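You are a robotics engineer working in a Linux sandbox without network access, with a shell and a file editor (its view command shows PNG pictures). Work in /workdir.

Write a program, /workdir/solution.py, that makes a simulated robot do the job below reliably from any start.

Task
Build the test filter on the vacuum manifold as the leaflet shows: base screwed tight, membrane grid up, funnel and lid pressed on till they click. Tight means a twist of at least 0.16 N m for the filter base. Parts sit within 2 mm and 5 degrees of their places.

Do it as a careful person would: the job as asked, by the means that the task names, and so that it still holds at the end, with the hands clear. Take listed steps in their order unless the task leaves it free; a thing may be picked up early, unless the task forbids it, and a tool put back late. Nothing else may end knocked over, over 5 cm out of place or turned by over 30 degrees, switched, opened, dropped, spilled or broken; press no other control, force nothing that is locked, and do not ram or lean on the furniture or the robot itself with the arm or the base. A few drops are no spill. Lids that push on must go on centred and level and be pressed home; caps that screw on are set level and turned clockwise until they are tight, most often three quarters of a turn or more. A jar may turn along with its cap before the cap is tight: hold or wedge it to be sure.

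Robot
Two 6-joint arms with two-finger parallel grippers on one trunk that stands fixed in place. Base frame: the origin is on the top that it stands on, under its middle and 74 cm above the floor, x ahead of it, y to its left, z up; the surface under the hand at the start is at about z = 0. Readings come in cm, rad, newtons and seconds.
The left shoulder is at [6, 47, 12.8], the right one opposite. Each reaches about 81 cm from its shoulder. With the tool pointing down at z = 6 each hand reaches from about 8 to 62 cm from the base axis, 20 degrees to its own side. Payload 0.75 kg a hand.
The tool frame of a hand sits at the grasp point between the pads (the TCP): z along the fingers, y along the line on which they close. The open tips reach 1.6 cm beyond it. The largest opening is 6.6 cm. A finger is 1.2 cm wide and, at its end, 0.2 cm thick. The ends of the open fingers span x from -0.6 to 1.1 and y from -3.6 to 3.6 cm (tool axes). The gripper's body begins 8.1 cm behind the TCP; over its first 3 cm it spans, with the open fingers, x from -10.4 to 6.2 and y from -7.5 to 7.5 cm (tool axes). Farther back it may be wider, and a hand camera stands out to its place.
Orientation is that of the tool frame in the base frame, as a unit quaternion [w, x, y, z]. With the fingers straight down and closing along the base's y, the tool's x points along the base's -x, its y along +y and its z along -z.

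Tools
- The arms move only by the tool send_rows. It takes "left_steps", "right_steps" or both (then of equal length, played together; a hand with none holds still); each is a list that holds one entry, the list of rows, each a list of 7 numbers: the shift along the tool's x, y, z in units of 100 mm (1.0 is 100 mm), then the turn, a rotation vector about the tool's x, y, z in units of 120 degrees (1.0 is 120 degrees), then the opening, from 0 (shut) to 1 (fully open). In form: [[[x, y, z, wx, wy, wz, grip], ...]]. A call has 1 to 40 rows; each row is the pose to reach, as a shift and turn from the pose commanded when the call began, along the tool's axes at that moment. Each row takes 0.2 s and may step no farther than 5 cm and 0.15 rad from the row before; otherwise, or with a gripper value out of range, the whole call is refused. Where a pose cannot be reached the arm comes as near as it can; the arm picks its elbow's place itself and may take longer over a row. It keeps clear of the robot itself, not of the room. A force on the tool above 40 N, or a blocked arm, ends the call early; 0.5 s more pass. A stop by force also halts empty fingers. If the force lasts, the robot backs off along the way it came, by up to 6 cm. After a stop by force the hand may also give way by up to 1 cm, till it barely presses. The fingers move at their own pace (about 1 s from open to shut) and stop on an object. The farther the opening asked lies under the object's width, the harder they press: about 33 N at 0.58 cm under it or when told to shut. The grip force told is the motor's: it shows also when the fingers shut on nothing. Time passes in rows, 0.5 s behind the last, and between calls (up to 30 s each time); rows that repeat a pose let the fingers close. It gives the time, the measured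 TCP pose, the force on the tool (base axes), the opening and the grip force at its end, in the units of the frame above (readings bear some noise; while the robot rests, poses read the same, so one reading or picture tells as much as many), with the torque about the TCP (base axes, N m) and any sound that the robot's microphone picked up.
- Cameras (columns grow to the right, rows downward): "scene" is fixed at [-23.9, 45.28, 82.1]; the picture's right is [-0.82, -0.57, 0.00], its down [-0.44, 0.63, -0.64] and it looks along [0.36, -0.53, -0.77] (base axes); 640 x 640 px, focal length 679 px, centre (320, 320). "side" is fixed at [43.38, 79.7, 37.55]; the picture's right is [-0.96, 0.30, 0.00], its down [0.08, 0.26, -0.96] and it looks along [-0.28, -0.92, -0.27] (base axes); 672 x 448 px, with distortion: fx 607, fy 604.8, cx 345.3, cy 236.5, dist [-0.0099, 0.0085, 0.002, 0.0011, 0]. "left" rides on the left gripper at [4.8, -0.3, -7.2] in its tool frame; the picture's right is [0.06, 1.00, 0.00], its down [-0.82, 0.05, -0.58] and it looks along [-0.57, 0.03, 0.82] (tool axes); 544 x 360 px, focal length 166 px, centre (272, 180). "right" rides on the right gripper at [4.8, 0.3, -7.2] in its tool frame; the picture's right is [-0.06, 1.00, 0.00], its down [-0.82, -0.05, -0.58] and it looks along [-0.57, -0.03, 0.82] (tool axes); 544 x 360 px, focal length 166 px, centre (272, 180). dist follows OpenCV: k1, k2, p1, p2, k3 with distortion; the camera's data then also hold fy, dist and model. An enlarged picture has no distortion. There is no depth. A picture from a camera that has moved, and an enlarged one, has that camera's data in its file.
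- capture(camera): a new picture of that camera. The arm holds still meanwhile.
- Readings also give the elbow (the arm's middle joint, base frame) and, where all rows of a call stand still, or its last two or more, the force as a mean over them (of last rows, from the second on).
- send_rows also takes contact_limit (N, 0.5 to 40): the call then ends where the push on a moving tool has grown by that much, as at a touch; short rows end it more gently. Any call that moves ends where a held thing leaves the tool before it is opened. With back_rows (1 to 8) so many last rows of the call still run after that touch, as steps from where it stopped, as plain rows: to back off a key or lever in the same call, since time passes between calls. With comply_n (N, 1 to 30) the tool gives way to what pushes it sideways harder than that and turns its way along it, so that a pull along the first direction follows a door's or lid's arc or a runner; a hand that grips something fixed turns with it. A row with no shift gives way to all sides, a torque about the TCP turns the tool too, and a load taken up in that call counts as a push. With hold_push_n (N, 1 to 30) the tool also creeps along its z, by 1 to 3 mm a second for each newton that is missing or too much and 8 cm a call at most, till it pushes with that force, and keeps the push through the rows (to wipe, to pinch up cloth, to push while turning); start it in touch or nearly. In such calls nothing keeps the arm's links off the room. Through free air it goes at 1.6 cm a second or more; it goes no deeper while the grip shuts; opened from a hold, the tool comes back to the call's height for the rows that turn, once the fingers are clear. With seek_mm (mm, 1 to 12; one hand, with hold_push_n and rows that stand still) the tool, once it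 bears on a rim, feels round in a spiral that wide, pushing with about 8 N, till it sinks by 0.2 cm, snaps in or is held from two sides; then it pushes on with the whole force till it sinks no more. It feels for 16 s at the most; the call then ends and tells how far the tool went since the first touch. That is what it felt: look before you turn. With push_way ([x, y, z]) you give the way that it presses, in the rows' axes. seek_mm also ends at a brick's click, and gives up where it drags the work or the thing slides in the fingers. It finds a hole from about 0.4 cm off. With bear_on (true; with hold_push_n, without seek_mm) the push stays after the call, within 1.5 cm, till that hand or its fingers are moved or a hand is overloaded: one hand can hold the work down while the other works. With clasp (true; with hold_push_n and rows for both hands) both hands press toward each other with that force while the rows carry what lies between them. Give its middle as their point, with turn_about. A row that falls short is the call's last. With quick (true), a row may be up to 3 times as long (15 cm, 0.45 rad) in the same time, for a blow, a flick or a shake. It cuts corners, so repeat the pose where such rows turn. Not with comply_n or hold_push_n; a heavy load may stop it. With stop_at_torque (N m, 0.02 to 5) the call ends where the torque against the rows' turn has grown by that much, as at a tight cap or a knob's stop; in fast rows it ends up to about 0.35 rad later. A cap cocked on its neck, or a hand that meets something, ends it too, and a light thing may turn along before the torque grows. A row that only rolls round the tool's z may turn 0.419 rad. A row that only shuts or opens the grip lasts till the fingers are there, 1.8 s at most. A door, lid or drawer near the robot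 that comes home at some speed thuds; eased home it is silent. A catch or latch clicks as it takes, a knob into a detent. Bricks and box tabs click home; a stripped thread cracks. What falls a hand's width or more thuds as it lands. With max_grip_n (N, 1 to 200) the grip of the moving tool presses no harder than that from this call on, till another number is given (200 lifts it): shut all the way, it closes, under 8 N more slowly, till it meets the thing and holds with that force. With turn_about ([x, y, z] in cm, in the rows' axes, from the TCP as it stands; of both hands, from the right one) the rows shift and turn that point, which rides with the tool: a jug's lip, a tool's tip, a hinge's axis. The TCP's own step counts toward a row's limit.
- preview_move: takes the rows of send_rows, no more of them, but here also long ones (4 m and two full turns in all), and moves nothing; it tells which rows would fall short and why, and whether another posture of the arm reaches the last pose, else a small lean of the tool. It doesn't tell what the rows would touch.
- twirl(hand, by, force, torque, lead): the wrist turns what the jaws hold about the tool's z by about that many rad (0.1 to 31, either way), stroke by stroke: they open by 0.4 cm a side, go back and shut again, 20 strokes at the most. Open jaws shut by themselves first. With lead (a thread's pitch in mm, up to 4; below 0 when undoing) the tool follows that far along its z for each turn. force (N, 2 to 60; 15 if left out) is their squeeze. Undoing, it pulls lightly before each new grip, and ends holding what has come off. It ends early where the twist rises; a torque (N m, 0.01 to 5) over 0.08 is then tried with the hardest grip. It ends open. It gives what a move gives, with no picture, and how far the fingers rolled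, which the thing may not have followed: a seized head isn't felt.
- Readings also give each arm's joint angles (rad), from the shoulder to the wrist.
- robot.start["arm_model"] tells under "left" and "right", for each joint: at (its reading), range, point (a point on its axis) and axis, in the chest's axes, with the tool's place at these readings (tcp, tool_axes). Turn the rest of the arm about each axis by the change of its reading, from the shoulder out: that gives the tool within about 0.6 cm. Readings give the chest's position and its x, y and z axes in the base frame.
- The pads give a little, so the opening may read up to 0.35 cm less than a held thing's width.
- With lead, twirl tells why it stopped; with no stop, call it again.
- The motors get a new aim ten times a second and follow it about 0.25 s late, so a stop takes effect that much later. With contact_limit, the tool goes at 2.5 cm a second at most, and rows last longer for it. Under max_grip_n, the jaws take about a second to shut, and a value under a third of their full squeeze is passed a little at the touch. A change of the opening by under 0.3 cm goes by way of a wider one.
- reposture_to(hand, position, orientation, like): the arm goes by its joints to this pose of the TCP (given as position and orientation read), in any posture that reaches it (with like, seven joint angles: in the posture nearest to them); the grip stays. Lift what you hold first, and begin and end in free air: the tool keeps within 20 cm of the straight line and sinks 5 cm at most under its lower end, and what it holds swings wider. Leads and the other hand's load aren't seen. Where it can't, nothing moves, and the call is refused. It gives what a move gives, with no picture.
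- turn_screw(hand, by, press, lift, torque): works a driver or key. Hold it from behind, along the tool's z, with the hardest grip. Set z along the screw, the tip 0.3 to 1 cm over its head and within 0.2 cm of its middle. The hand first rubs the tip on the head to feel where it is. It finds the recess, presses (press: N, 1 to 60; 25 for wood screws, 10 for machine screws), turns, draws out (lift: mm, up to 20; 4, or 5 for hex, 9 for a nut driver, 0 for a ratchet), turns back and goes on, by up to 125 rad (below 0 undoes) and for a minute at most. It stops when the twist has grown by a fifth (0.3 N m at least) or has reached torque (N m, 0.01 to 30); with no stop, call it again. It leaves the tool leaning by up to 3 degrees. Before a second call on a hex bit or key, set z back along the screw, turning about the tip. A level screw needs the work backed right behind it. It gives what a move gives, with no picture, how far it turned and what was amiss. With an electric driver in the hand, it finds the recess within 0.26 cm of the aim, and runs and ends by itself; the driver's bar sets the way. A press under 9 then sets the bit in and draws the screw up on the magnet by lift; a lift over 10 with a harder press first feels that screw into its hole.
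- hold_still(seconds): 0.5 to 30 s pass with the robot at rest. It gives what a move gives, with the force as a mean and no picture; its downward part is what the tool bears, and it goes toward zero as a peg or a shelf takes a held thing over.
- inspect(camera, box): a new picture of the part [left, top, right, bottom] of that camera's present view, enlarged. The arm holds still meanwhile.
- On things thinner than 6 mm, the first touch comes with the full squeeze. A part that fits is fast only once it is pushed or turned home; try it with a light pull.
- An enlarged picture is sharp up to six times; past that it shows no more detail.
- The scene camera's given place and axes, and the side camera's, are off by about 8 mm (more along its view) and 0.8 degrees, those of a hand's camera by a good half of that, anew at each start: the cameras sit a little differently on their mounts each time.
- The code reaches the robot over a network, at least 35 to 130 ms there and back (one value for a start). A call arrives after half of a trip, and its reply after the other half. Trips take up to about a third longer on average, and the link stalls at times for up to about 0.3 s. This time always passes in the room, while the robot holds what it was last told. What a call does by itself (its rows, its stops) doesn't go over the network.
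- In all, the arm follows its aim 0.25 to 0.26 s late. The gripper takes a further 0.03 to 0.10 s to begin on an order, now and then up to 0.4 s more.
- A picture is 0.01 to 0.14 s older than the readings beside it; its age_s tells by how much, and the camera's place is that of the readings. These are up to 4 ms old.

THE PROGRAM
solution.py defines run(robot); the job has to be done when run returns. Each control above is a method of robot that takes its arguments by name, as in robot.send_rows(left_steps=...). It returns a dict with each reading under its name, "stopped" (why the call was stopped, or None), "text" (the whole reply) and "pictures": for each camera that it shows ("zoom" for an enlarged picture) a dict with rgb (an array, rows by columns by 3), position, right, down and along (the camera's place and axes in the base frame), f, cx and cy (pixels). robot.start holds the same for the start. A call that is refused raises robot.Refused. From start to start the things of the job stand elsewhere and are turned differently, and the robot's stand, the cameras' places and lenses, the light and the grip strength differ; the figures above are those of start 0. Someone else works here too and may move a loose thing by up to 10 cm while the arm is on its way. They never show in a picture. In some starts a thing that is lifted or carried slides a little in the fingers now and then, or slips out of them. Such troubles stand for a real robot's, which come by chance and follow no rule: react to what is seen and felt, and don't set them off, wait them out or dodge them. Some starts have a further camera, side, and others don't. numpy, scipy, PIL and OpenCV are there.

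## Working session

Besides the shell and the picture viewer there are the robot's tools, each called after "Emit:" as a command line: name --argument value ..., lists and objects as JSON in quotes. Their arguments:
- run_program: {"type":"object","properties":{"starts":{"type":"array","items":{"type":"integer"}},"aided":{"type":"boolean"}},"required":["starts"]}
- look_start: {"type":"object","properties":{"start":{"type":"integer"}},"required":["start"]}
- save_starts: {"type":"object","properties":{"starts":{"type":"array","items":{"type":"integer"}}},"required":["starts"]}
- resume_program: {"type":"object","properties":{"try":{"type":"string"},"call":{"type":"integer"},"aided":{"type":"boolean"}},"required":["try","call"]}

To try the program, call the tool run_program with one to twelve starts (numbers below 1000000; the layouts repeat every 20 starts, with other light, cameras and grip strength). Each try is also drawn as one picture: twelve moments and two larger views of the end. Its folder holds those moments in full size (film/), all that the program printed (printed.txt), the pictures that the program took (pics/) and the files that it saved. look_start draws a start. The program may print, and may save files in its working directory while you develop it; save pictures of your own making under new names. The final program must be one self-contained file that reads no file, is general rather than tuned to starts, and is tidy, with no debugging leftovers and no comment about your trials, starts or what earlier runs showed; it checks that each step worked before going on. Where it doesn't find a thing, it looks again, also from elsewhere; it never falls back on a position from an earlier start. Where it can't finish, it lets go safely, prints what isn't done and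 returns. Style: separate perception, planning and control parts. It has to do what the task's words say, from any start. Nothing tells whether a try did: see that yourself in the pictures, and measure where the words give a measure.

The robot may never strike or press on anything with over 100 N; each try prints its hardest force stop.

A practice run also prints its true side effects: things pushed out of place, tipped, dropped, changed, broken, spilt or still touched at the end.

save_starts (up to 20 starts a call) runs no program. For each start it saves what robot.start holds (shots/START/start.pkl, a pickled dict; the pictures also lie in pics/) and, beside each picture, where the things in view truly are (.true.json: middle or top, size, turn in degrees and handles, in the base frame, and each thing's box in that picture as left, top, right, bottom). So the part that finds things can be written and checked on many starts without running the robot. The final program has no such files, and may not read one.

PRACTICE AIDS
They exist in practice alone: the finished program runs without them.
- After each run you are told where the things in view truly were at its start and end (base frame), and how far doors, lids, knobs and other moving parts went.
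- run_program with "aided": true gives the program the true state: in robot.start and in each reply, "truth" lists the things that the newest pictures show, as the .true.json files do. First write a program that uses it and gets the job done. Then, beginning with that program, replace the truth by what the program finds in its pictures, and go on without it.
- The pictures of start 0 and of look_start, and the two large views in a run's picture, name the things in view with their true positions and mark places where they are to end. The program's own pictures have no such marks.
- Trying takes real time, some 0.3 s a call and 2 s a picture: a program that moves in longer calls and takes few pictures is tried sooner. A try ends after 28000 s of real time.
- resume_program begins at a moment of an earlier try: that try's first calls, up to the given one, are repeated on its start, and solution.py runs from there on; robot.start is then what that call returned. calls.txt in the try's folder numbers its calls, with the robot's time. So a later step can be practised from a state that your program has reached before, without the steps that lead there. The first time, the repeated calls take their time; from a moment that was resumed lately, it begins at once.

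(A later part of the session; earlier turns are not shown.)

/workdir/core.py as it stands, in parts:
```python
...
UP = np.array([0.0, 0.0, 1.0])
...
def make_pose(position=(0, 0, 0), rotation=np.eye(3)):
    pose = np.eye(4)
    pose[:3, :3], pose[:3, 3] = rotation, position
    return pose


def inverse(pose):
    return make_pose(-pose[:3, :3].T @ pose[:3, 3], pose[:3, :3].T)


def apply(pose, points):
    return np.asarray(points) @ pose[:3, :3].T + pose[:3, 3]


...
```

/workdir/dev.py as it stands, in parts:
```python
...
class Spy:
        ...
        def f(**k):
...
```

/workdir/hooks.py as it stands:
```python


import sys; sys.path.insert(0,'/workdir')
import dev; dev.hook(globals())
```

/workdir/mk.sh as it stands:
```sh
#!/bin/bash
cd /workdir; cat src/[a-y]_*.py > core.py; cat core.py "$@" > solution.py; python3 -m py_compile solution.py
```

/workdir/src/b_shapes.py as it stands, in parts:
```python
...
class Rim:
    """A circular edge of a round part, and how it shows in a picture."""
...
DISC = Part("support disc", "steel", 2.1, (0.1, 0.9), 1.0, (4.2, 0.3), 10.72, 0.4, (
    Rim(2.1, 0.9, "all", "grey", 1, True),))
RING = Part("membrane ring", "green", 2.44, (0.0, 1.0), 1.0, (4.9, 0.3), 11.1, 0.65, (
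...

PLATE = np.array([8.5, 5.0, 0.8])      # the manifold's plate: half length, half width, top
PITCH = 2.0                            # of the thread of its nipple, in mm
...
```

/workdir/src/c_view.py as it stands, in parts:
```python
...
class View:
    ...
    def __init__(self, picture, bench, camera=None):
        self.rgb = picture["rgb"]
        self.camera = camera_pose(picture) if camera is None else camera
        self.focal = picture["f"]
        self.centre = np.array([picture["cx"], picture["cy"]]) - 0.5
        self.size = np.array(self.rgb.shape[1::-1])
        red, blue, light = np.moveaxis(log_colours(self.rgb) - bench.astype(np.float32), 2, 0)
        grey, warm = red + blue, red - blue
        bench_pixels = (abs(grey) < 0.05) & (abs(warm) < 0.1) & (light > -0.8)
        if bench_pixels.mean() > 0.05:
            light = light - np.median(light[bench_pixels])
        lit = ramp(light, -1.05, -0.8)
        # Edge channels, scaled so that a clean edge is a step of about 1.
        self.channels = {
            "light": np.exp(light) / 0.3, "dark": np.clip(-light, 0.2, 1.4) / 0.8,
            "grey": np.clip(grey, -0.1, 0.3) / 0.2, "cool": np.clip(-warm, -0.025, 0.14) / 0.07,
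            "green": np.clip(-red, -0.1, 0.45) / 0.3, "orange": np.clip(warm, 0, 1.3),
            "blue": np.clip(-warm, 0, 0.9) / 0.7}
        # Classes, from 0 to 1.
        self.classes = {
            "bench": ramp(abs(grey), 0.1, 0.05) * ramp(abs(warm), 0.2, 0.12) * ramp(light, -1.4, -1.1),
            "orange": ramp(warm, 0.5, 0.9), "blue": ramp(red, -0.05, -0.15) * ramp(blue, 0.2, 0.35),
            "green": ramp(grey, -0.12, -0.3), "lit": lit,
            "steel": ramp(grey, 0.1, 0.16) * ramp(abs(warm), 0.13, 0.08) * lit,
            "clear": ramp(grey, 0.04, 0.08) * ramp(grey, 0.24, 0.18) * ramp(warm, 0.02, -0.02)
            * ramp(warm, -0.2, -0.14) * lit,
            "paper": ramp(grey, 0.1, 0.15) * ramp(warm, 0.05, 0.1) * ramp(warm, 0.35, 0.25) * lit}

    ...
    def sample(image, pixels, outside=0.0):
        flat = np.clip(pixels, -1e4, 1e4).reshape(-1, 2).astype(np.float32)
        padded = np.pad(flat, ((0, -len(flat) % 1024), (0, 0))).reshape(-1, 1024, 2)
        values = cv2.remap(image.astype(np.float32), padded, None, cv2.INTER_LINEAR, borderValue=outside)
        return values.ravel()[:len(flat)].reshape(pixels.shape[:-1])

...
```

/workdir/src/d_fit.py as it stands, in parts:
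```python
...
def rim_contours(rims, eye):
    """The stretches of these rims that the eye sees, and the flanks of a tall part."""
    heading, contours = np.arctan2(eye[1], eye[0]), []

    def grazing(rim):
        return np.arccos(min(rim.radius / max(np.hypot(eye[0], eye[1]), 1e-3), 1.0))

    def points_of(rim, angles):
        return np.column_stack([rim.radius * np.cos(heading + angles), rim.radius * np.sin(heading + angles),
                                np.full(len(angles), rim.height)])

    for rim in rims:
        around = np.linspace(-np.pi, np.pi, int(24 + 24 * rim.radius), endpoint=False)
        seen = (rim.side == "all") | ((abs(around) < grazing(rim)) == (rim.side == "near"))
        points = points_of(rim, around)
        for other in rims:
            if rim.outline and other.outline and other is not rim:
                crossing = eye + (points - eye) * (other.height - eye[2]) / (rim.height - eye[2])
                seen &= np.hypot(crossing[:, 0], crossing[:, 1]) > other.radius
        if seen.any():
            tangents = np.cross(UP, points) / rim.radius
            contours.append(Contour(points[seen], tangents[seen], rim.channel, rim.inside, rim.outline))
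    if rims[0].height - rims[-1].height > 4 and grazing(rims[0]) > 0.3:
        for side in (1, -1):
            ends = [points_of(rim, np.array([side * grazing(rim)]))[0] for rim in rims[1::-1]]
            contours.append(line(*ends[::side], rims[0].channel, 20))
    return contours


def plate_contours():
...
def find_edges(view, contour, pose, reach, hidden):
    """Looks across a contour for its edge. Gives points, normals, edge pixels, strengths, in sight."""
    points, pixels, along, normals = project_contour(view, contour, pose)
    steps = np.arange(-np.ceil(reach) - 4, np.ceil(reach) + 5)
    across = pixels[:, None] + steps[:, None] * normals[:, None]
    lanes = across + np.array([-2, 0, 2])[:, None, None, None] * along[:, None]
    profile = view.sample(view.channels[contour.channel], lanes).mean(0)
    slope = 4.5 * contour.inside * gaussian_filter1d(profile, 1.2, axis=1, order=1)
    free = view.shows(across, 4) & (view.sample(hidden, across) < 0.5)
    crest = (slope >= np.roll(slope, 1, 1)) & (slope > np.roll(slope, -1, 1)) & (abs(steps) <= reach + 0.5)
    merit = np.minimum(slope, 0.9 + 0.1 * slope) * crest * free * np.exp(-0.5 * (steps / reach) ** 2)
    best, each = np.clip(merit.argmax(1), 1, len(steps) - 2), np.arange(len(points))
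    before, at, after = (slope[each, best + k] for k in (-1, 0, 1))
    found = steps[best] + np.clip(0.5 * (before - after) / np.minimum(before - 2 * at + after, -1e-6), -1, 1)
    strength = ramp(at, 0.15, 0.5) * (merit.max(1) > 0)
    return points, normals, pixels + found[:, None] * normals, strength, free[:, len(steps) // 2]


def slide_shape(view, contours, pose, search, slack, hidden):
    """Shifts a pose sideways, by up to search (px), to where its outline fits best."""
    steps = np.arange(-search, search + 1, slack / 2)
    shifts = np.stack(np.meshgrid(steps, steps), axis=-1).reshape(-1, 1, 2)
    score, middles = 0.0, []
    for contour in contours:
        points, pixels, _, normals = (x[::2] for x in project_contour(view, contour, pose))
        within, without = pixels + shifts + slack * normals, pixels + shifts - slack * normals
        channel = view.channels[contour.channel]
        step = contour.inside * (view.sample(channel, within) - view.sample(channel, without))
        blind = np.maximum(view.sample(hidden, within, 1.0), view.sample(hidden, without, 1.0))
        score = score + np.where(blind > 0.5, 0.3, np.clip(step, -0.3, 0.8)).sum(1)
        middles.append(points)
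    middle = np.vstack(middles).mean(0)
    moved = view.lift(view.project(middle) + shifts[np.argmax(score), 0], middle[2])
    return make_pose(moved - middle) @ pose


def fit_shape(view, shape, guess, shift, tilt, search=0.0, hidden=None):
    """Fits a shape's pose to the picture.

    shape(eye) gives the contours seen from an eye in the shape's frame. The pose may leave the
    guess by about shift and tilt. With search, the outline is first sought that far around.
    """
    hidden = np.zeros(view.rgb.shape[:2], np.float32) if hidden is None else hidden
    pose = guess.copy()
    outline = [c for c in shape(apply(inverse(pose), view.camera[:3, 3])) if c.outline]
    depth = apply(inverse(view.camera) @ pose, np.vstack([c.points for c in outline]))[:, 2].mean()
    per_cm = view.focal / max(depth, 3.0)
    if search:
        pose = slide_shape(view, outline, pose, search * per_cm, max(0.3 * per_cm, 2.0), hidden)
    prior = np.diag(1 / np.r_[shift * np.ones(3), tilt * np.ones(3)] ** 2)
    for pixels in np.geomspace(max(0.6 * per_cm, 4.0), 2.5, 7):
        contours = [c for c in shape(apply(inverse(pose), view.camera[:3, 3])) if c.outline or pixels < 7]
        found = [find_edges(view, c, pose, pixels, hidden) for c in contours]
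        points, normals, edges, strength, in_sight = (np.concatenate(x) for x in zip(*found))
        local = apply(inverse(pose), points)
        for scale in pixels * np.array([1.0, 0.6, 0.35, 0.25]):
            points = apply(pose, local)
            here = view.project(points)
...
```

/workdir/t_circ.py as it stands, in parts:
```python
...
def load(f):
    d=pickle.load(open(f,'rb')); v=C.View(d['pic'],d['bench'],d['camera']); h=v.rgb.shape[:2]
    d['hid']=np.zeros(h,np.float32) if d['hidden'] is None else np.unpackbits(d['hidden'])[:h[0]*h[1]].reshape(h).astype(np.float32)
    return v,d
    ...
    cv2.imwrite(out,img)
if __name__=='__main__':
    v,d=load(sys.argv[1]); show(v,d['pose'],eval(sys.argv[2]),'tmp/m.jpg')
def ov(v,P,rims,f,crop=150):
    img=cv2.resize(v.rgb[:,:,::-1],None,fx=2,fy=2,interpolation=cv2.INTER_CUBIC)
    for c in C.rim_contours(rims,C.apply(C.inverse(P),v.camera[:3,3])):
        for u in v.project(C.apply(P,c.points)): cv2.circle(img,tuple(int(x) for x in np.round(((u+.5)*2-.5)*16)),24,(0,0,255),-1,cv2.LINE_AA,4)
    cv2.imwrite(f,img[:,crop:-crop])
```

View /workdir/tmp/m.jpg

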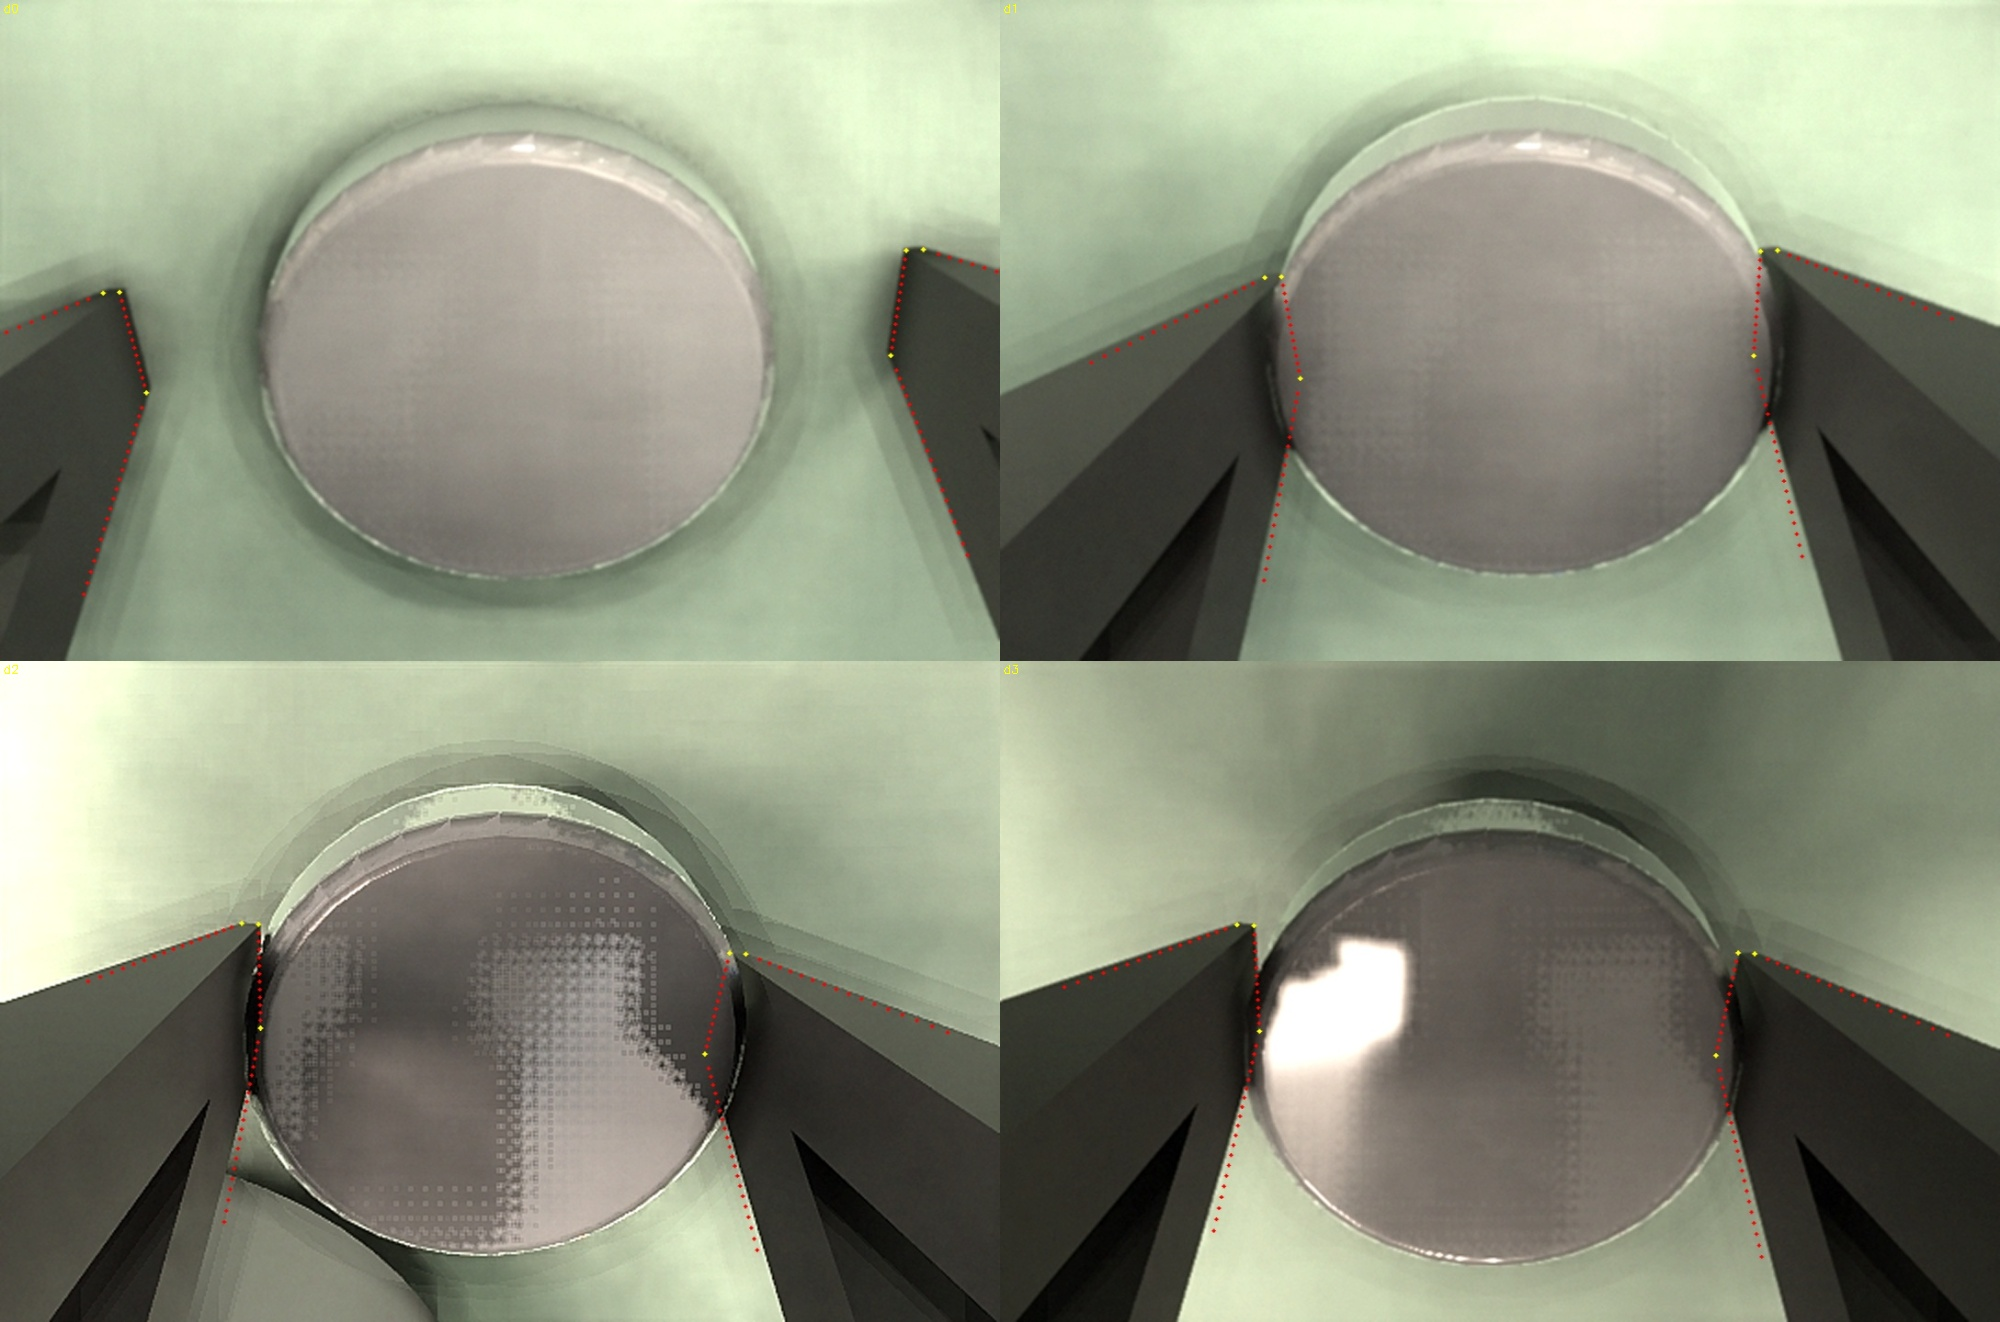

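```bash
cd /workdir; for s in 0 5 6 3 14 11; do echo == $s $(grep -a -m1 PLACED runs/018_start$s/log.txt | cut -c1-40); awk '/===== support/{f=1} /===== membrane/{f=0} f' runs/018_start$s/log.txt | grep -a -A4 "hold_push_n': 3" | grep -av "^--" | cut -c1-130| head -10 | sed -e "s/CALL  {'hold_push_n': 3}//"; done; grep -ah "calibrate_prepare" runs/018_start*/log.txt | cut -c30-110
```

```text
== 0 [201] PLACED [ 0.05 -0.02 0.12] [ 0. -
[331]    [17.71, -4.6, 12.92] [1.0, 1.0, 14.7] [-0.68, 0.25, -0.04] 3.99
[332]    f068_disc_measure_hold sup 0.58 n 31 pos [17.25 -4.52 11.38] d [-0.05  0.    0.05] tilt [ 2.3 -1.2] T[18.0, -5.1] z11.1 t
[332]    hold [0.46 0.02 1.52] [1.3 0.4] 3.99
[333]    f069_manifold_measure_seat sup 1.00 n 101 pos [17.4  -4.06 -0.07] d [0.01 0.01 0.03] tilt [2.2 0.4] 
[333] misfit [-0.03  0.23  0.75] [-0.1  1.5] T[18.0, -5.1] z11.1 tilt1 yaw-56.0
[363]    [18.05, -4.59, 12.91] [-1.8, -7.1, 9.1] [-0.15, -0.1, 0.0] 4.01
[364]    f080_disc_measure_hold sup 0.64 n 34 pos [17.54 -4.51 11.32] d [-0.03 -0.01 -0.07] tilt [ 2.1 -0.2] T[18.2, -5.1] z11.1 t
[364]    hold [0.42 0.03 1.58] [2.2 0.4] 4.01
[365]    f081_manifold_measure_seat sup 1.00 n 99 pos [17.4  -4.08 -0.07] d [-0.   -0.02  0.02] tilt [2.1 0.3] 
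[365] misfit [-0.01 -0.07  0.68] [0.  0.5] T[18.2, -5.1] z11.1 tilt2 yaw-57.0
== 5 [235] PLACED [ 0.05 -0.03 0.21] [ 0.1 -
[293]    [17.82, 5.01, 13.14] [1.7, 5.4, 11.8] [0.12, 0.02, 0.0] 4.02
[294]    f057_disc_measure_hold sup 0.87 n 46 pos [17.61  5.01 11.38] d [-0.04  0.    0.03] tilt [-1.6  2. ] T[18.0, 4.9] z10.9 ti
[294]    hold [ 0.08 -0.01  1.79] [1.1 1.8] 4.02
[295]    f058_manifold_measure_seat sup 1.00 n 91 pos [17.33  4.86  0.28] d [-0.   -0.    0.03] tilt [-1.7  1.6] 
[295] misfit [-0.18  0.03  0.38] [-0.1 -0.4] T[18.0, 4.9] z10.9 tilt1 yaw-28.0
[328]    [17.84, 4.97, 13.13] [-1.7, 6.0, 9.5] [-0.15, 0.04, -0.03] 4.02
[329]    f069_disc_measure_hold sup 0.87 n 47 pos [17.64  4.96 11.38] d [-0.03  0.01  0.03] tilt [-1.8  2. ] T[18.0, 4.8] z11.0 ti
[329]    hold [0.08 0.01 1.77] [1.1 1.2] 4.02
[330]    f070_manifold_measure_seat sup 1.00 n 91 pos [17.33  4.85  0.28] d [-0.02 -0.    0.02] tilt [-1.6  1.6] 
[330] misfit [-0.2   0.01  0.38] [ 0.2 -0.4] T[18.0, 4.8] z11.0 tilt1 yaw-28.0
== 6 [260] PLACED [ 0.04 -0.03 0.14] [-0. -
[359]    [18.64, -5.09, 12.71] [1.8, 7.6, 13.5] [-0.38, 0.13, 0.0] 4.01
[360]    f072_disc_measure_hold sup 0.81 n 43 pos [18.44 -5.13 10.97] d [ 0.02 -0.03 -0.03] tilt [-1.2 -3.5] T[18.2, -4.9] z10.7 t
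[360]    hold [0.16 0.01 1.79] [4.4 0.3] 4.01
[361]    f073_manifold_measure_seat sup 1.00 n 92 pos [18.65 -5.55 -0.17] d [ 0.01  0.   -0.  ] tilt [-1.7 -1.6] 
[361] misfit [ 0.1  -0.09  0.42] [-0.6  1.8] T[18.2, -4.9] z10.7 tilt4 yaw126.0
[446]    [18.46, -5.28, 12.77] [-4.1, 8.1, 11.7] [-0.37, -0.05, 0.01] 4.0
[447]    f093_disc_measure_hold sup 0.80 n 41 pos [18.34 -5.29 11.18] d [ 0.01  0.   -0.01] tilt [-1.1 -2.6] T[18.2, -5.1] z11.0 t
[447]    hold [0.11 0.01 1.58] [3.7 0.6] 4.0
[448]    f094_manifold_measure_seat sup 1.00 n 90 pos [18.66 -5.55 -0.19] d [-0.    0.03 -0.  ] tilt [-1.7 -1.6] 
[448] misfit [-0.07 -0.01  0.65] [-0.7  1. ] T[18.2, -5.1] z11.0 tilt2 yaw127.0
== 3 [345] PLACED [ 0.06 -0.02 0.14] [ 0. -
[417]    [18.63, 5.53, 12.49] [2.7, -8.7, 11.1] [-0.01, -0.02, 0.01] 4.0
[418]    f072_disc_measure_hold sup 0.72 n 38 pos [18.52  5.64 10.69] d [0.02 0.01 0.04] tilt [ 2.2 -0.2] T[18.0, 4.9] z10.9 tilt1
[418]    hold [0.1  0.05 1.85] [ 0.9 -0.3] 4.0
[419]    f073_manifold_measure_seat sup 1.00 n 92 pos [18.57  6.16 -0.39] d [-0.    0.01  0.01] tilt [ 2.1 -0.3] 
[419] misfit [-0.11  0.    0.37] [-0.1 -0.1] T[18.0, 4.9] z10.9 tilt1 yaw53.0
[465]    [18.58, 5.63, 12.53] [-2.6, 7.8, 9.3] [-0.18, 0.03, -0.1] 3.99
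[466]    f084_disc_measure_hold sup 0.70 n 37 pos [18.44  5.71 10.77] d [-0.01 -0.03  0.05] tilt [ 2.1 -0.5] T[17.9, 5.0] z11.0 ti
[466]    hold [0.11 0.02 1.8 ] [1.2 0.6] 3.99
[467]    f085_manifold_measure_seat sup 1.00 n 92 pos [18.58  6.12 -0.38] d [ 0.01 -0.    0.01] tilt [ 2.3 -0.3] 
[467] misfit [0.05 0.08 0.44] [0.2 0.2] T[17.9, 5.0] z11.0 tilt0 yaw53.0
== 14 [184] PLACED [0.02 0.01 0.16] [-0.1 -0.3
[265]    [18.59, -4.89, 13.05] [-1.3, -3.0, 12.0] [-0.14, 0.16, 0.04] 4.03
[266]    f060_disc_measure_hold sup 0.70 n 38 pos [18.46 -4.95 11.16] d [-0.05 -0.    0.01] tilt [-1.8 -3. ] T[18.0, -4.9] z10.8 t
[266]    hold [ 0.17 -0.01  1.89] [0.4 0.2] 4.03
[267]    f061_manifold_measure_seat sup 1.00 n 92 pos [19.01 -5.26  0.13] d [-0.02  0.04  0.  ] tilt [-2.4 -2.9] 
[267] misfit [-0.16 -0.01  0.32] [-0.6  0.1] T[18.0, -4.9] z10.8 tilt1 yaw-29.0
== 11 [236] PLACED [0.08 0.01 0.17] [ 0.1 -0.4
[286]    [16.96, 4.1, 12.95] [-1.3, 1.6, 7.8] [0.03, -0.05, -0.04] 4.04
[287]    f057_disc_measure_hold sup 0.78 n 43 pos [16.94  4.   11.07] d [-0.02 -0.    0.02] tilt [-3.   1.5] T[18.0, 5.0] z10.8 ti
[287]    hold [-0.11  0.02  1.89] [ 2.  -0.6] 4.04
[288]    f058_manifold_measure_seat sup 1.00 n 88 pos [16.67  3.3   0.16] d [0.03 0.03 0.  ] tilt [-3.5  1.4] 
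[288] misfit [0.05 0.   0.22] [-0.4 -0. ] T[18.0, 5.0] z10.8 tilt1 yaw-43.0
 sup 0.83 n 80 pos [21.16 41.93 30.01] d [-0.   -0.34 -0.03] tilt [165.4  69.7] 
 sup 0.99 n 95 pos [ 21.66 -41.88  29.69] d [ 0.52  0.25 -0.24] tilt [-164.3   72
 sup 0.78 n 75 pos [21.31 42.35 30.1 ] d [ 0.18  0.2  -0.03] tilt [ 28.4 177.2] 
 sup 1.00 n 96 pos [ 21.42 -42.24  30.65] d [0.36 0.06 0.63] tilt [168.2 -62.5] 
 sup 0.93 n 89 pos [21.29 42.54 30.13] d [0.23 0.23 0.08] tilt [ -96.5 -151.4] 
 sup 0.99 n 95 pos [ 21.16 -41.86  30.27] d [-0.04  0.32  0.14] tilt [  57.4 -170
 sup 0.83 n 80 pos [21.46 42.36 30.3 ] d [ 0.34 -0.06  0.3 ] tilt [165.7  67.4] 
 sup 1.00 n 96 pos [ 21.42 -41.92  29.56] d [ 0.19  0.32 -0.3 ] tilt [-179.1  -11
 sup 1.00 n 96 pos [21.51 42.78 29.24] d [ 0.42  0.49 -0.77] tilt [ -53.3 -171.2]
 sup 1.00 n 96 pos [ 21.7  -42.37  29.46] d [ 0.44 -0.15 -0.63] tilt [175.   40.5
 sup 1.00 n 96 pos [21.62 42.32 29.29] d [ 0.45  0.14 -0.71] tilt [ 69.7 165.7] 
 sup 1.00 n 96 pos [ 20.93 -42.15  30.54] d [-0.16  0.08  0.56] tilt [153.7 -93. 
 sup 0.96 n 92 pos [21.23 42.18 30.81] d [0.13 0.06 0.75] tilt [-119.6 -134.3] 
 sup 1.00 n 96 pos [ 21.3  -43.06  29.85] d [ 0.15 -0.73 -0.16] tilt [ 112.6 -139
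 sup 0.91 n 87 pos [21.08 42.8  30.  ] d [ 0.07  0.53 -0.01] tilt [167.1  66.1] 
 sup 0.97 n 93 pos [ 20.74 -41.9   29.69] d [-0.34  0.26 -0.08] tilt [-176.1   34
 sup 0.82 n 79 pos [21.86 42.48 29.72] d [ 0.7   0.11 -0.43] tilt [150.7  97.9] 
 sup 1.00 n 96 pos [ 21.3  -42.11  30.24] d [0.06 0.25 0.2 ] tilt [-156.6   87.5]
 sup 1.00 n 96 pos [21.46 42.9  29.29] d [ 0.47  0.11 -0.62] tilt [179.4  -2.6] 
 sup 1.00 n 96 pos [ 21.04 -42.76  30.15] d [-0.25 -0.48  0.04] tilt [173.1 -48.8
 sup 0.86 n 83 pos [21.52 42.75 29.18] d [ 0.61  0.32 -0.8 ] tilt [166.   67.3] 
 sup 1.00 n 96 pos [ 21.2  -41.92  29.5 ] d [ 0.21  0.41 -0.53] tilt [  26.9 -177
 sup 0.94 n 90 pos [21.04 43.14 30.18] d [-0.24  0.92  0.15] tilt [-120.7  132.9]
 sup 1.00 n 96 pos [ 21.34 -42.11  30.71] d [-0.06  0.08  0.67] tilt [-138.4 -114
```

```bash
cd /workdir; python3 - <<'E'
p='src/c_view.py'; s=open(p).read()
a=s.index("        # Edge channels"); b=s.index("        # Classes")
s=s[:a]+'''        # Edge channels, scaled so that a clean edge is a step of about 1. Of several, any may show the edge.
        greyness, warmth = np.clip(grey, -0.1, 0.3) / 0.2, np.clip(warm, 0.05, 0.65) / 0.5
        self.channels = {
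            "light": [np.exp(light) / 0.3], "dark": [np.clip(-light, 0.2, 1.4) / 0.8],
            "grey": [greyness], "cool": [np.clip(-warm, -0.025, 0.14) / 0.07],
            "green": [np.clip(-red, -0.1, 0.45) / 0.3], "orange": [warmth],
            "blue": [np.clip(-warm, 0, 0.9) / 0.7], "plain": [greyness, -warmth],
            "dull": [greyness, -warmth, -np.clip(light, -1, 0.3) / 0.5]}
'''+s[b:]
open(p,'w').write(s)
p='src/d_fit.py'; s=open(p).read()
s=s.replace('''    profile = view.sample(view.channels[contour.channel], lanes).mean(0)
    slope = 4.5 * contour.inside * gaussian_filter1d(profile, 1.2, axis=1, order=1)
''','''    profiles = [view.sample(channel, lanes).mean(0) for channel in view.channels[contour.channel]]
    slope = np.max(4.5 * contour.inside * gaussian_filter1d(profiles, 1.2, axis=2, order=1), axis=0)
''')
s=s.replace('''        channel = view.channels[contour.channel]
        step = contour.inside * (view.sample(channel, within) - view.sample(channel, without))
''','''        step = np.max([contour.inside * (view.sample(channel, within) - view.sample(channel, without))
                       for channel in view.channels[contour.channel]], axis=0)
''')
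a=s.index("def fit_shape("); b=s.index("    prior = np.diag")
s=s[:a]+'''def fit_shape(view, shape, guess, shift, tilt, search, hidden=None):
    """Fits a shape's pose to the picture.

    shape(eye) gives the contours seen from an eye in the shape's frame. The pose may leave the
    guess by about shift and tilt. The outline is also sought as far as search to each side of
    the guess, and lower and higher.
    """
    hidden = np.zeros(view.rgb.shape[:2], np.float32) if hidden is None else hidden
    outline = [c for c in shape(apply(inverse(guess), view.camera[:3, 3])) if c.outline]
    depth = apply(inverse(view.camera) @ guess, np.vstack([c.points for c in outline]))[:, 2].mean()
    per_cm = view.focal / max(depth, 3.0)
    best = refine_shape(view, shape, guess, shift, tilt, per_cm, hidden)
    for rise in (0, -0.5, 0.5, -1.0, -1.6):
        if best.support < 0.9:
            start = make_pose(UP * rise) @ guess
            start = slide_shape(view, outline, start, search * per_cm, max(0.2 * per_cm, 2.0), hidden)
            fit = refine_shape(view, shape, start, shift, tilt, per_cm, hidden)
            best = fit if fit.support > best.support + 0.03 else best
    return best


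def refine_shape(view, shape, guess, shift, tilt, per_cm, hidden):
    """Draws the contours to the nearest edges, from a good guess."""
    pose = guess
'''+s[b:]
open(p,'w').write(s)
p='src/b_shapes.py'; s=open(p).read()
s=s.replace('''    Rim(2.1, 0.9, "all", "grey", 1, True),))''','''    Rim(2.06, 0.9, "far", "dull", 1, True), Rim(2.06, 0.9, "near", "plain", 1, True)))''')
s=s.replace("PLATE = np.array([8.5, 5.0, 0.8])      #","PLATE = np.array([8.44, 4.96, 0.8])     #")
open(p,'w').write(s)
E
./mk.sh hooks.py
cat > t_eval.py <<'E'
"""refits saved pictures with the current fitter"""
import sys,glob,re,time,numpy as np,core as C,multiprocessing as mp,cv2
from t_circ import load,ov
cv2.setNumThreads(1)
P={p.name.split()[-1]:p for p in C.PARTS}
def one(f):
    v,d=load(f); w=f.split('/')[-1].split('_')[1]; t=time.process_time()
    shape=(lambda eye:C.plate_contours()) if w=='manifold' else (lambda eye:C.rim_contours(P[w].rims,eye))
    F=C.fit_shape(v,shape,d['guess'],*d['args'],d['hid'])
    return dict(f=f,what=w,ctx=f.split('/')[-1][5+len(w)+1:-3],old=d['support'],sup=F.support,n=F.count,pose=F.pose,oldpose=d['pose'],truth=d['truth'].get(w),tool=d['tool'],call=d['call'],t=time.process_time()-t,hand=d['hand'],cam=d['camera'])
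def run(pats):
    fs=sorted(f for p in pats for f in glob.glob(p))
    with mp.Pool() as pool: return pool.map(one,fs,8)
def report(R):
    for k in sorted({(r['what'],r['ctx']) for r in R}):
        s=np.array([(r['old'],r['sup'],r['t']) for r in R if (r['what'],r['ctx'])==k])
        print(k,len(s),'old',np.percentile(s[:,0],[2,10,50]).round(2),'new',np.percentile(s[:,1],[2,10,50]).round(2),'<.5: %d -> %d'%((s[:,0]<.5).sum(),(s[:,1]<.5).sum()),'t %.2f'%s[:,2].mean())
def worst(R,n=9,out='tmp/m.jpg'):
    import os; seen=set(); fs=[]
    for r in sorted(R,key=lambda r:r['sup']):
        k=(r['f'].split('/')[1],r['what'],r['ctx'])
        if k in seen or r['what']=='manifold': continue
        seen.add(k); v,d=load(r['f']); fs.append('tmp/w_%s_%s_%.2f.jpg'%(k[0],r['f'].split('/')[-1][:9],r['sup'])); ov(v,r['pose'],P[r['what']].rims,fs[-1],100)
        if len(fs)==n: break
    os.system(f'python3 mont.py {out} 3 600 '+' '.join(fs))
if __name__=='__main__':
    R=run(sys.argv[1:]); report(R); worst(R)
    import pickle; pickle.dump(R,open('tmp/R.pk','wb'))
E
nproc; time OMP_NUM_THREADS=1 python3 t_eval.py 'runs/018*/f*_base_*.pk' 'runs/018*/f*_disc_*.pk' 'runs/018*/f*_ring_*.pk' 'runs/018*/f*_funnel_*.pk' 'runs/018*/f*_lid_*.pk' 'runs/018*/f*_manifold_*.pk'
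```

```text
2
('base', 'aim') 207 old [0.85 0.89 0.92] new [0.64 0.67 0.78] <.5: 2 -> 2 t 0.11
('base', 'find_on_stack') 41 old [0.34 0.9  0.93] new [0.76 0.78 0.84] <.5: 2 -> 0 t 0.11
('base', 'measure_hold') 88 old [0.26 0.27 0.92] new [0.72 0.77 0.89] <.5: 13 -> 0 t 0.07
('base', 'pick_up') 18 old [0.82 0.87 0.9 ] new [0.72 0.74 0.79] <.5: 0 -> 0 t 0.11
('disc', 'aim') 65 old [0.22 0.85 0.93] new [0.21 0.83 0.94] <.5: 2 -> 2 t 0.03
('disc', 'find_on_stack') 3 old [0.04 0.15 0.68] new [0.23 0.36 1.  ] <.5: 1 -> 1 t 0.04
('disc', 'measure_hold') 327 old [0.26 0.38 0.76] new [0.6  0.75 1.  ] <.5: 38 -> 2 t 0.04
('disc', 'pick_up') 19 old [0.45 0.78 0.99] new [0.86 0.89 0.92] <.5: 2 -> 0 t 0.04
('funnel', 'aim') 43 old [0.78 0.8  0.88] new [0.79 0.8  0.88] <.5: 0 -> 0 t 0.11
('funnel', 'find_on_stack') 16 old [0.88 0.89 0.94] new [0.88 0.89 0.94] <.5: 0 -> 0 t 0.05
('funnel', 'measure_hold') 26 old [0.3  0.33 0.74] new [0.65 0.69 0.76] <.5: 5 -> 0 t 0.16
('funnel', 'pick_up') 3 old [0.78 0.79 0.83] new [0.78 0.79 0.83] <.5: 0 -> 0 t 0.17
('lid', 'aim') 3 old [0.9  0.91 0.93] new [0.9  0.91 0.93] <.5: 0 -> 0 t 0.02
('lid', 'find_on_stack') 1 old [1. 1. 1.] new [1. 1. 1.] <.5: 0 -> 0 t 0.02
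('lid', 'measure_hold') 6 old [0.91 0.95 1.  ] new [0.91 0.95 1.  ] <.5: 0 -> 0 t 0.02
('lid', 'pick_up') 1 old [0.99 0.99 0.99] new [0.99 0.99 0.99] <.5: 0 -> 0 t 0.02
('manifold', 'measure_seat') 445 old [0.76 0.91 1.  ] new [0.76 0.91 1.  ] <.5: 0 -> 0 t 0.04
('manifold', 'prepare') 12 old [0.94 1.   1.  ] new [0.94 1.   1.  ] <.5: 0 -> 0 t 0.02
('ring', 'aim') 9 old [0.8  0.82 0.98] new [0.8  0.82 0.98] <.5: 0 -> 0 t 0.04
('ring', 'find_on_stack') 2 old [0.9  0.9  0.92] new [0.93 0.93 0.94] <.5: 0 -> 0 t 0.06
('ring', 'measure_hold') 14 old [0.88 0.96 0.99] new [0.88 0.96 0.99] <.5: 0 -> 0 t 0.03
('ring', 'pick_up') 3 old [0.58 0.64 0.97] new [0.93 0.94 0.97] <.5: 0 -> 0 t 0.04
real	0m50.126s
user	1m29.631s
sys	0m7.906s
```

View /workdir/tmp/m.jpg

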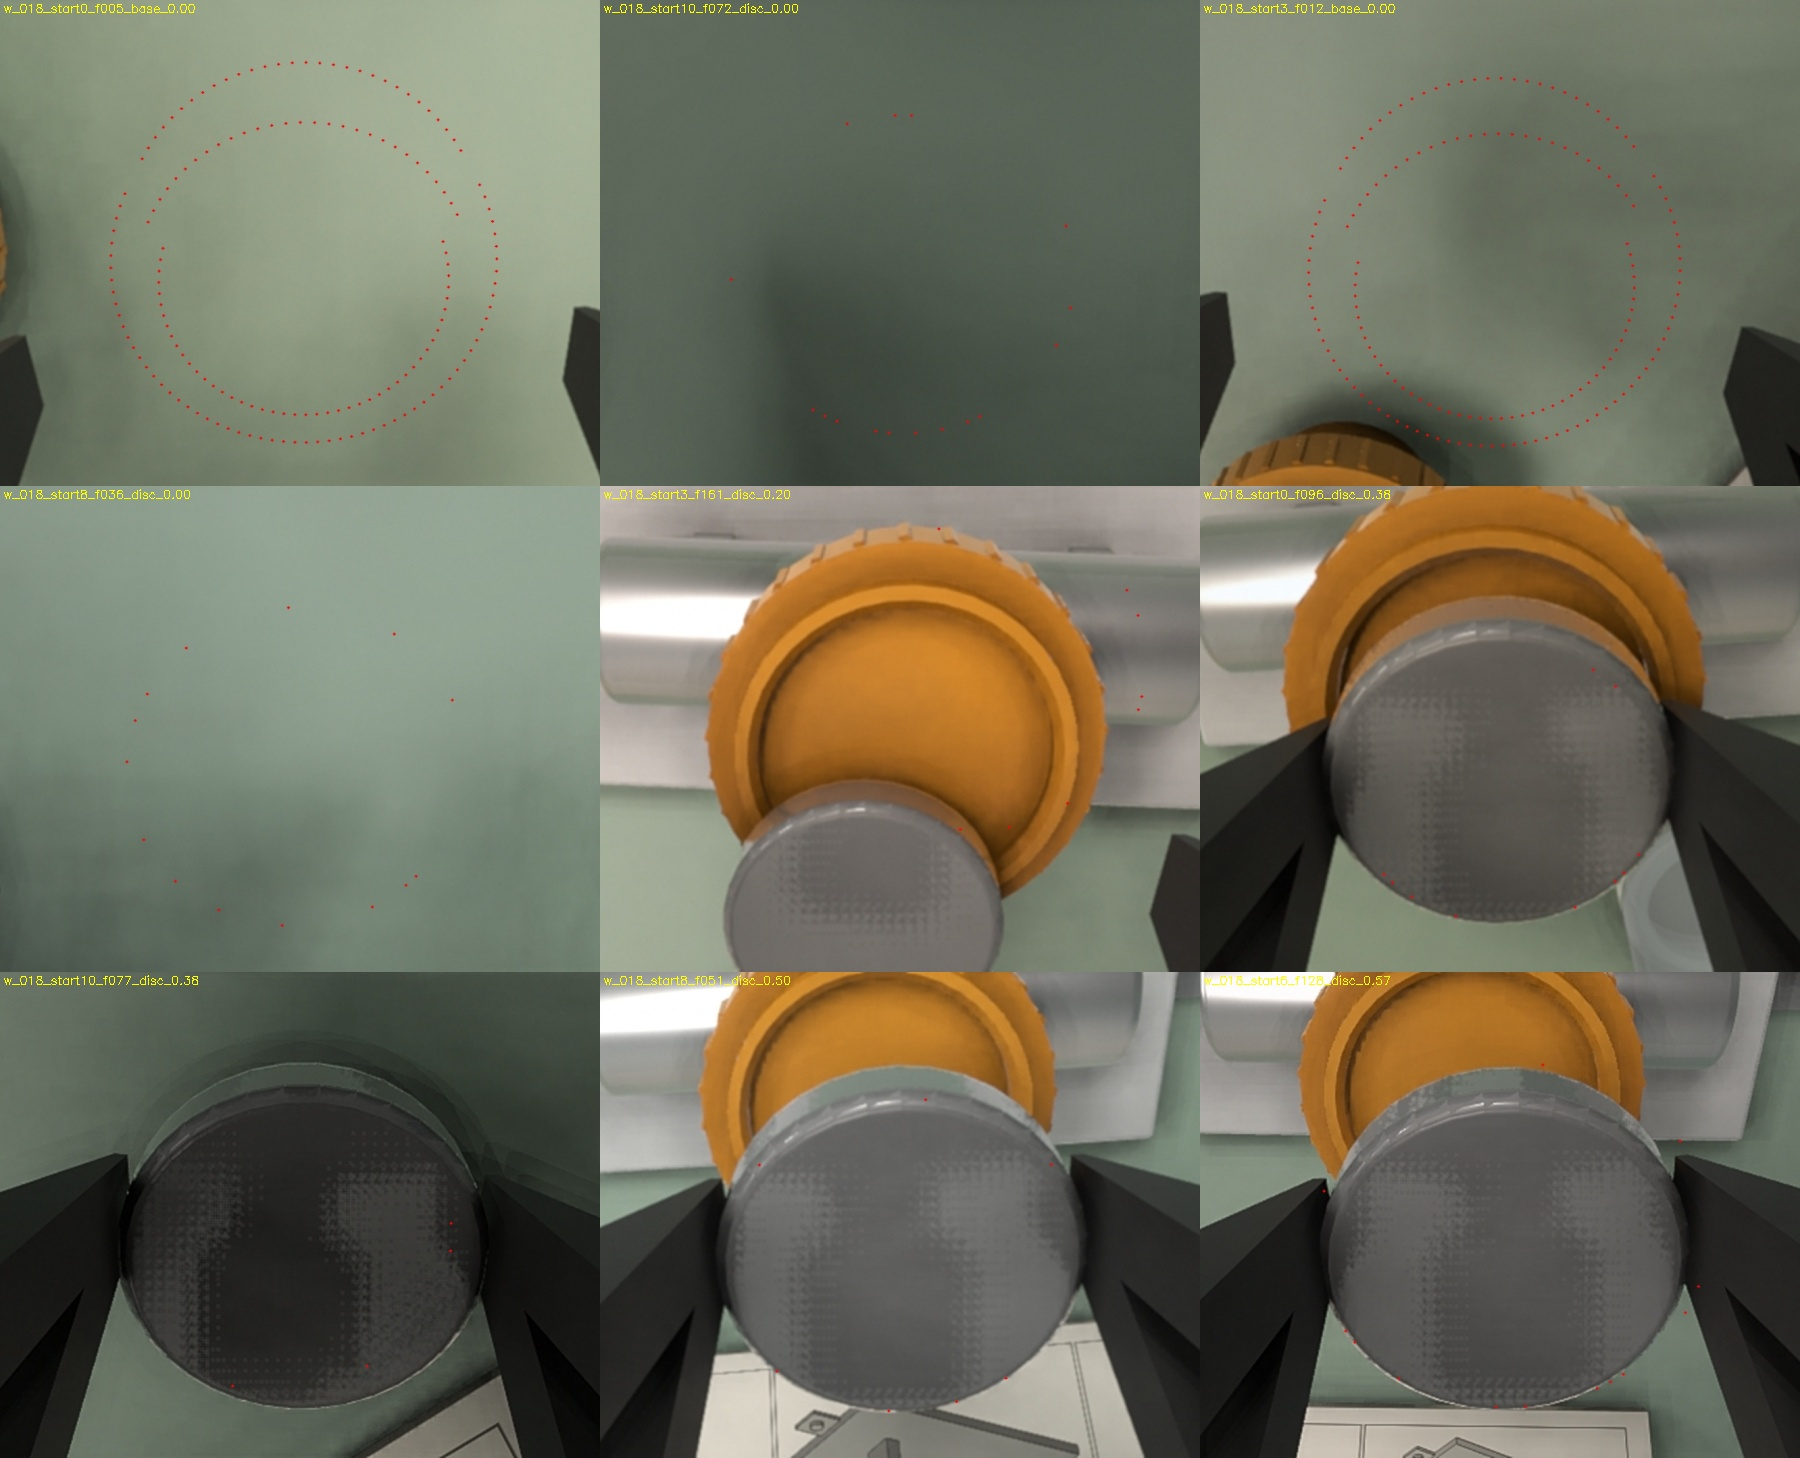

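```bash
cd /workdir; sed -i 's/> other.radius$/> other.radius - 0.01/' src/d_fit.py; sed -i 's/"orange": \[warmth\]/"orange": [np.clip(warm, 0, 1.3)]/' src/c_view.py; ./mk.sh hooks.py; time OMP_NUM_THREADS=1 python3 t_eval.py 'runs/018*/f*_base_*.pk' 'runs/018*/f*_disc_*.pk'
```

```text
('base', 'aim') 207 old [0.85 0.89 0.92] new [0.85 0.89 0.92] <.5: 2 -> 2 t 0.04
('base', 'find_on_stack') 41 old [0.34 0.9  0.93] new [0.9  0.91 0.93] <.5: 2 -> 0 t 0.03
('base', 'measure_hold') 88 old [0.26 0.27 0.92] new [0.52 0.66 0.93] <.5: 13 -> 0 t 0.05
('base', 'pick_up') 18 old [0.82 0.87 0.9 ] new [0.88 0.89 0.91] <.5: 0 -> 0 t 0.05
('disc', 'aim') 65 old [0.22 0.85 0.93] new [0.25 0.87 0.95] <.5: 2 -> 2 t 0.03
('disc', 'find_on_stack') 3 old [0.04 0.15 0.68] new [0.57 0.64 0.99] <.5: 1 -> 0 t 0.05
('disc', 'measure_hold') 327 old [0.26 0.38 0.76] new [0.71 0.78 0.93] <.5: 38 -> 0 t 0.05
('disc', 'pick_up') 19 old [0.45 0.78 0.99] new [0.94 0.97 1.  ] <.5: 2 -> 0 t 0.03
real	0m20.884s
user	0m37.504s
sys	0m2.925s
```

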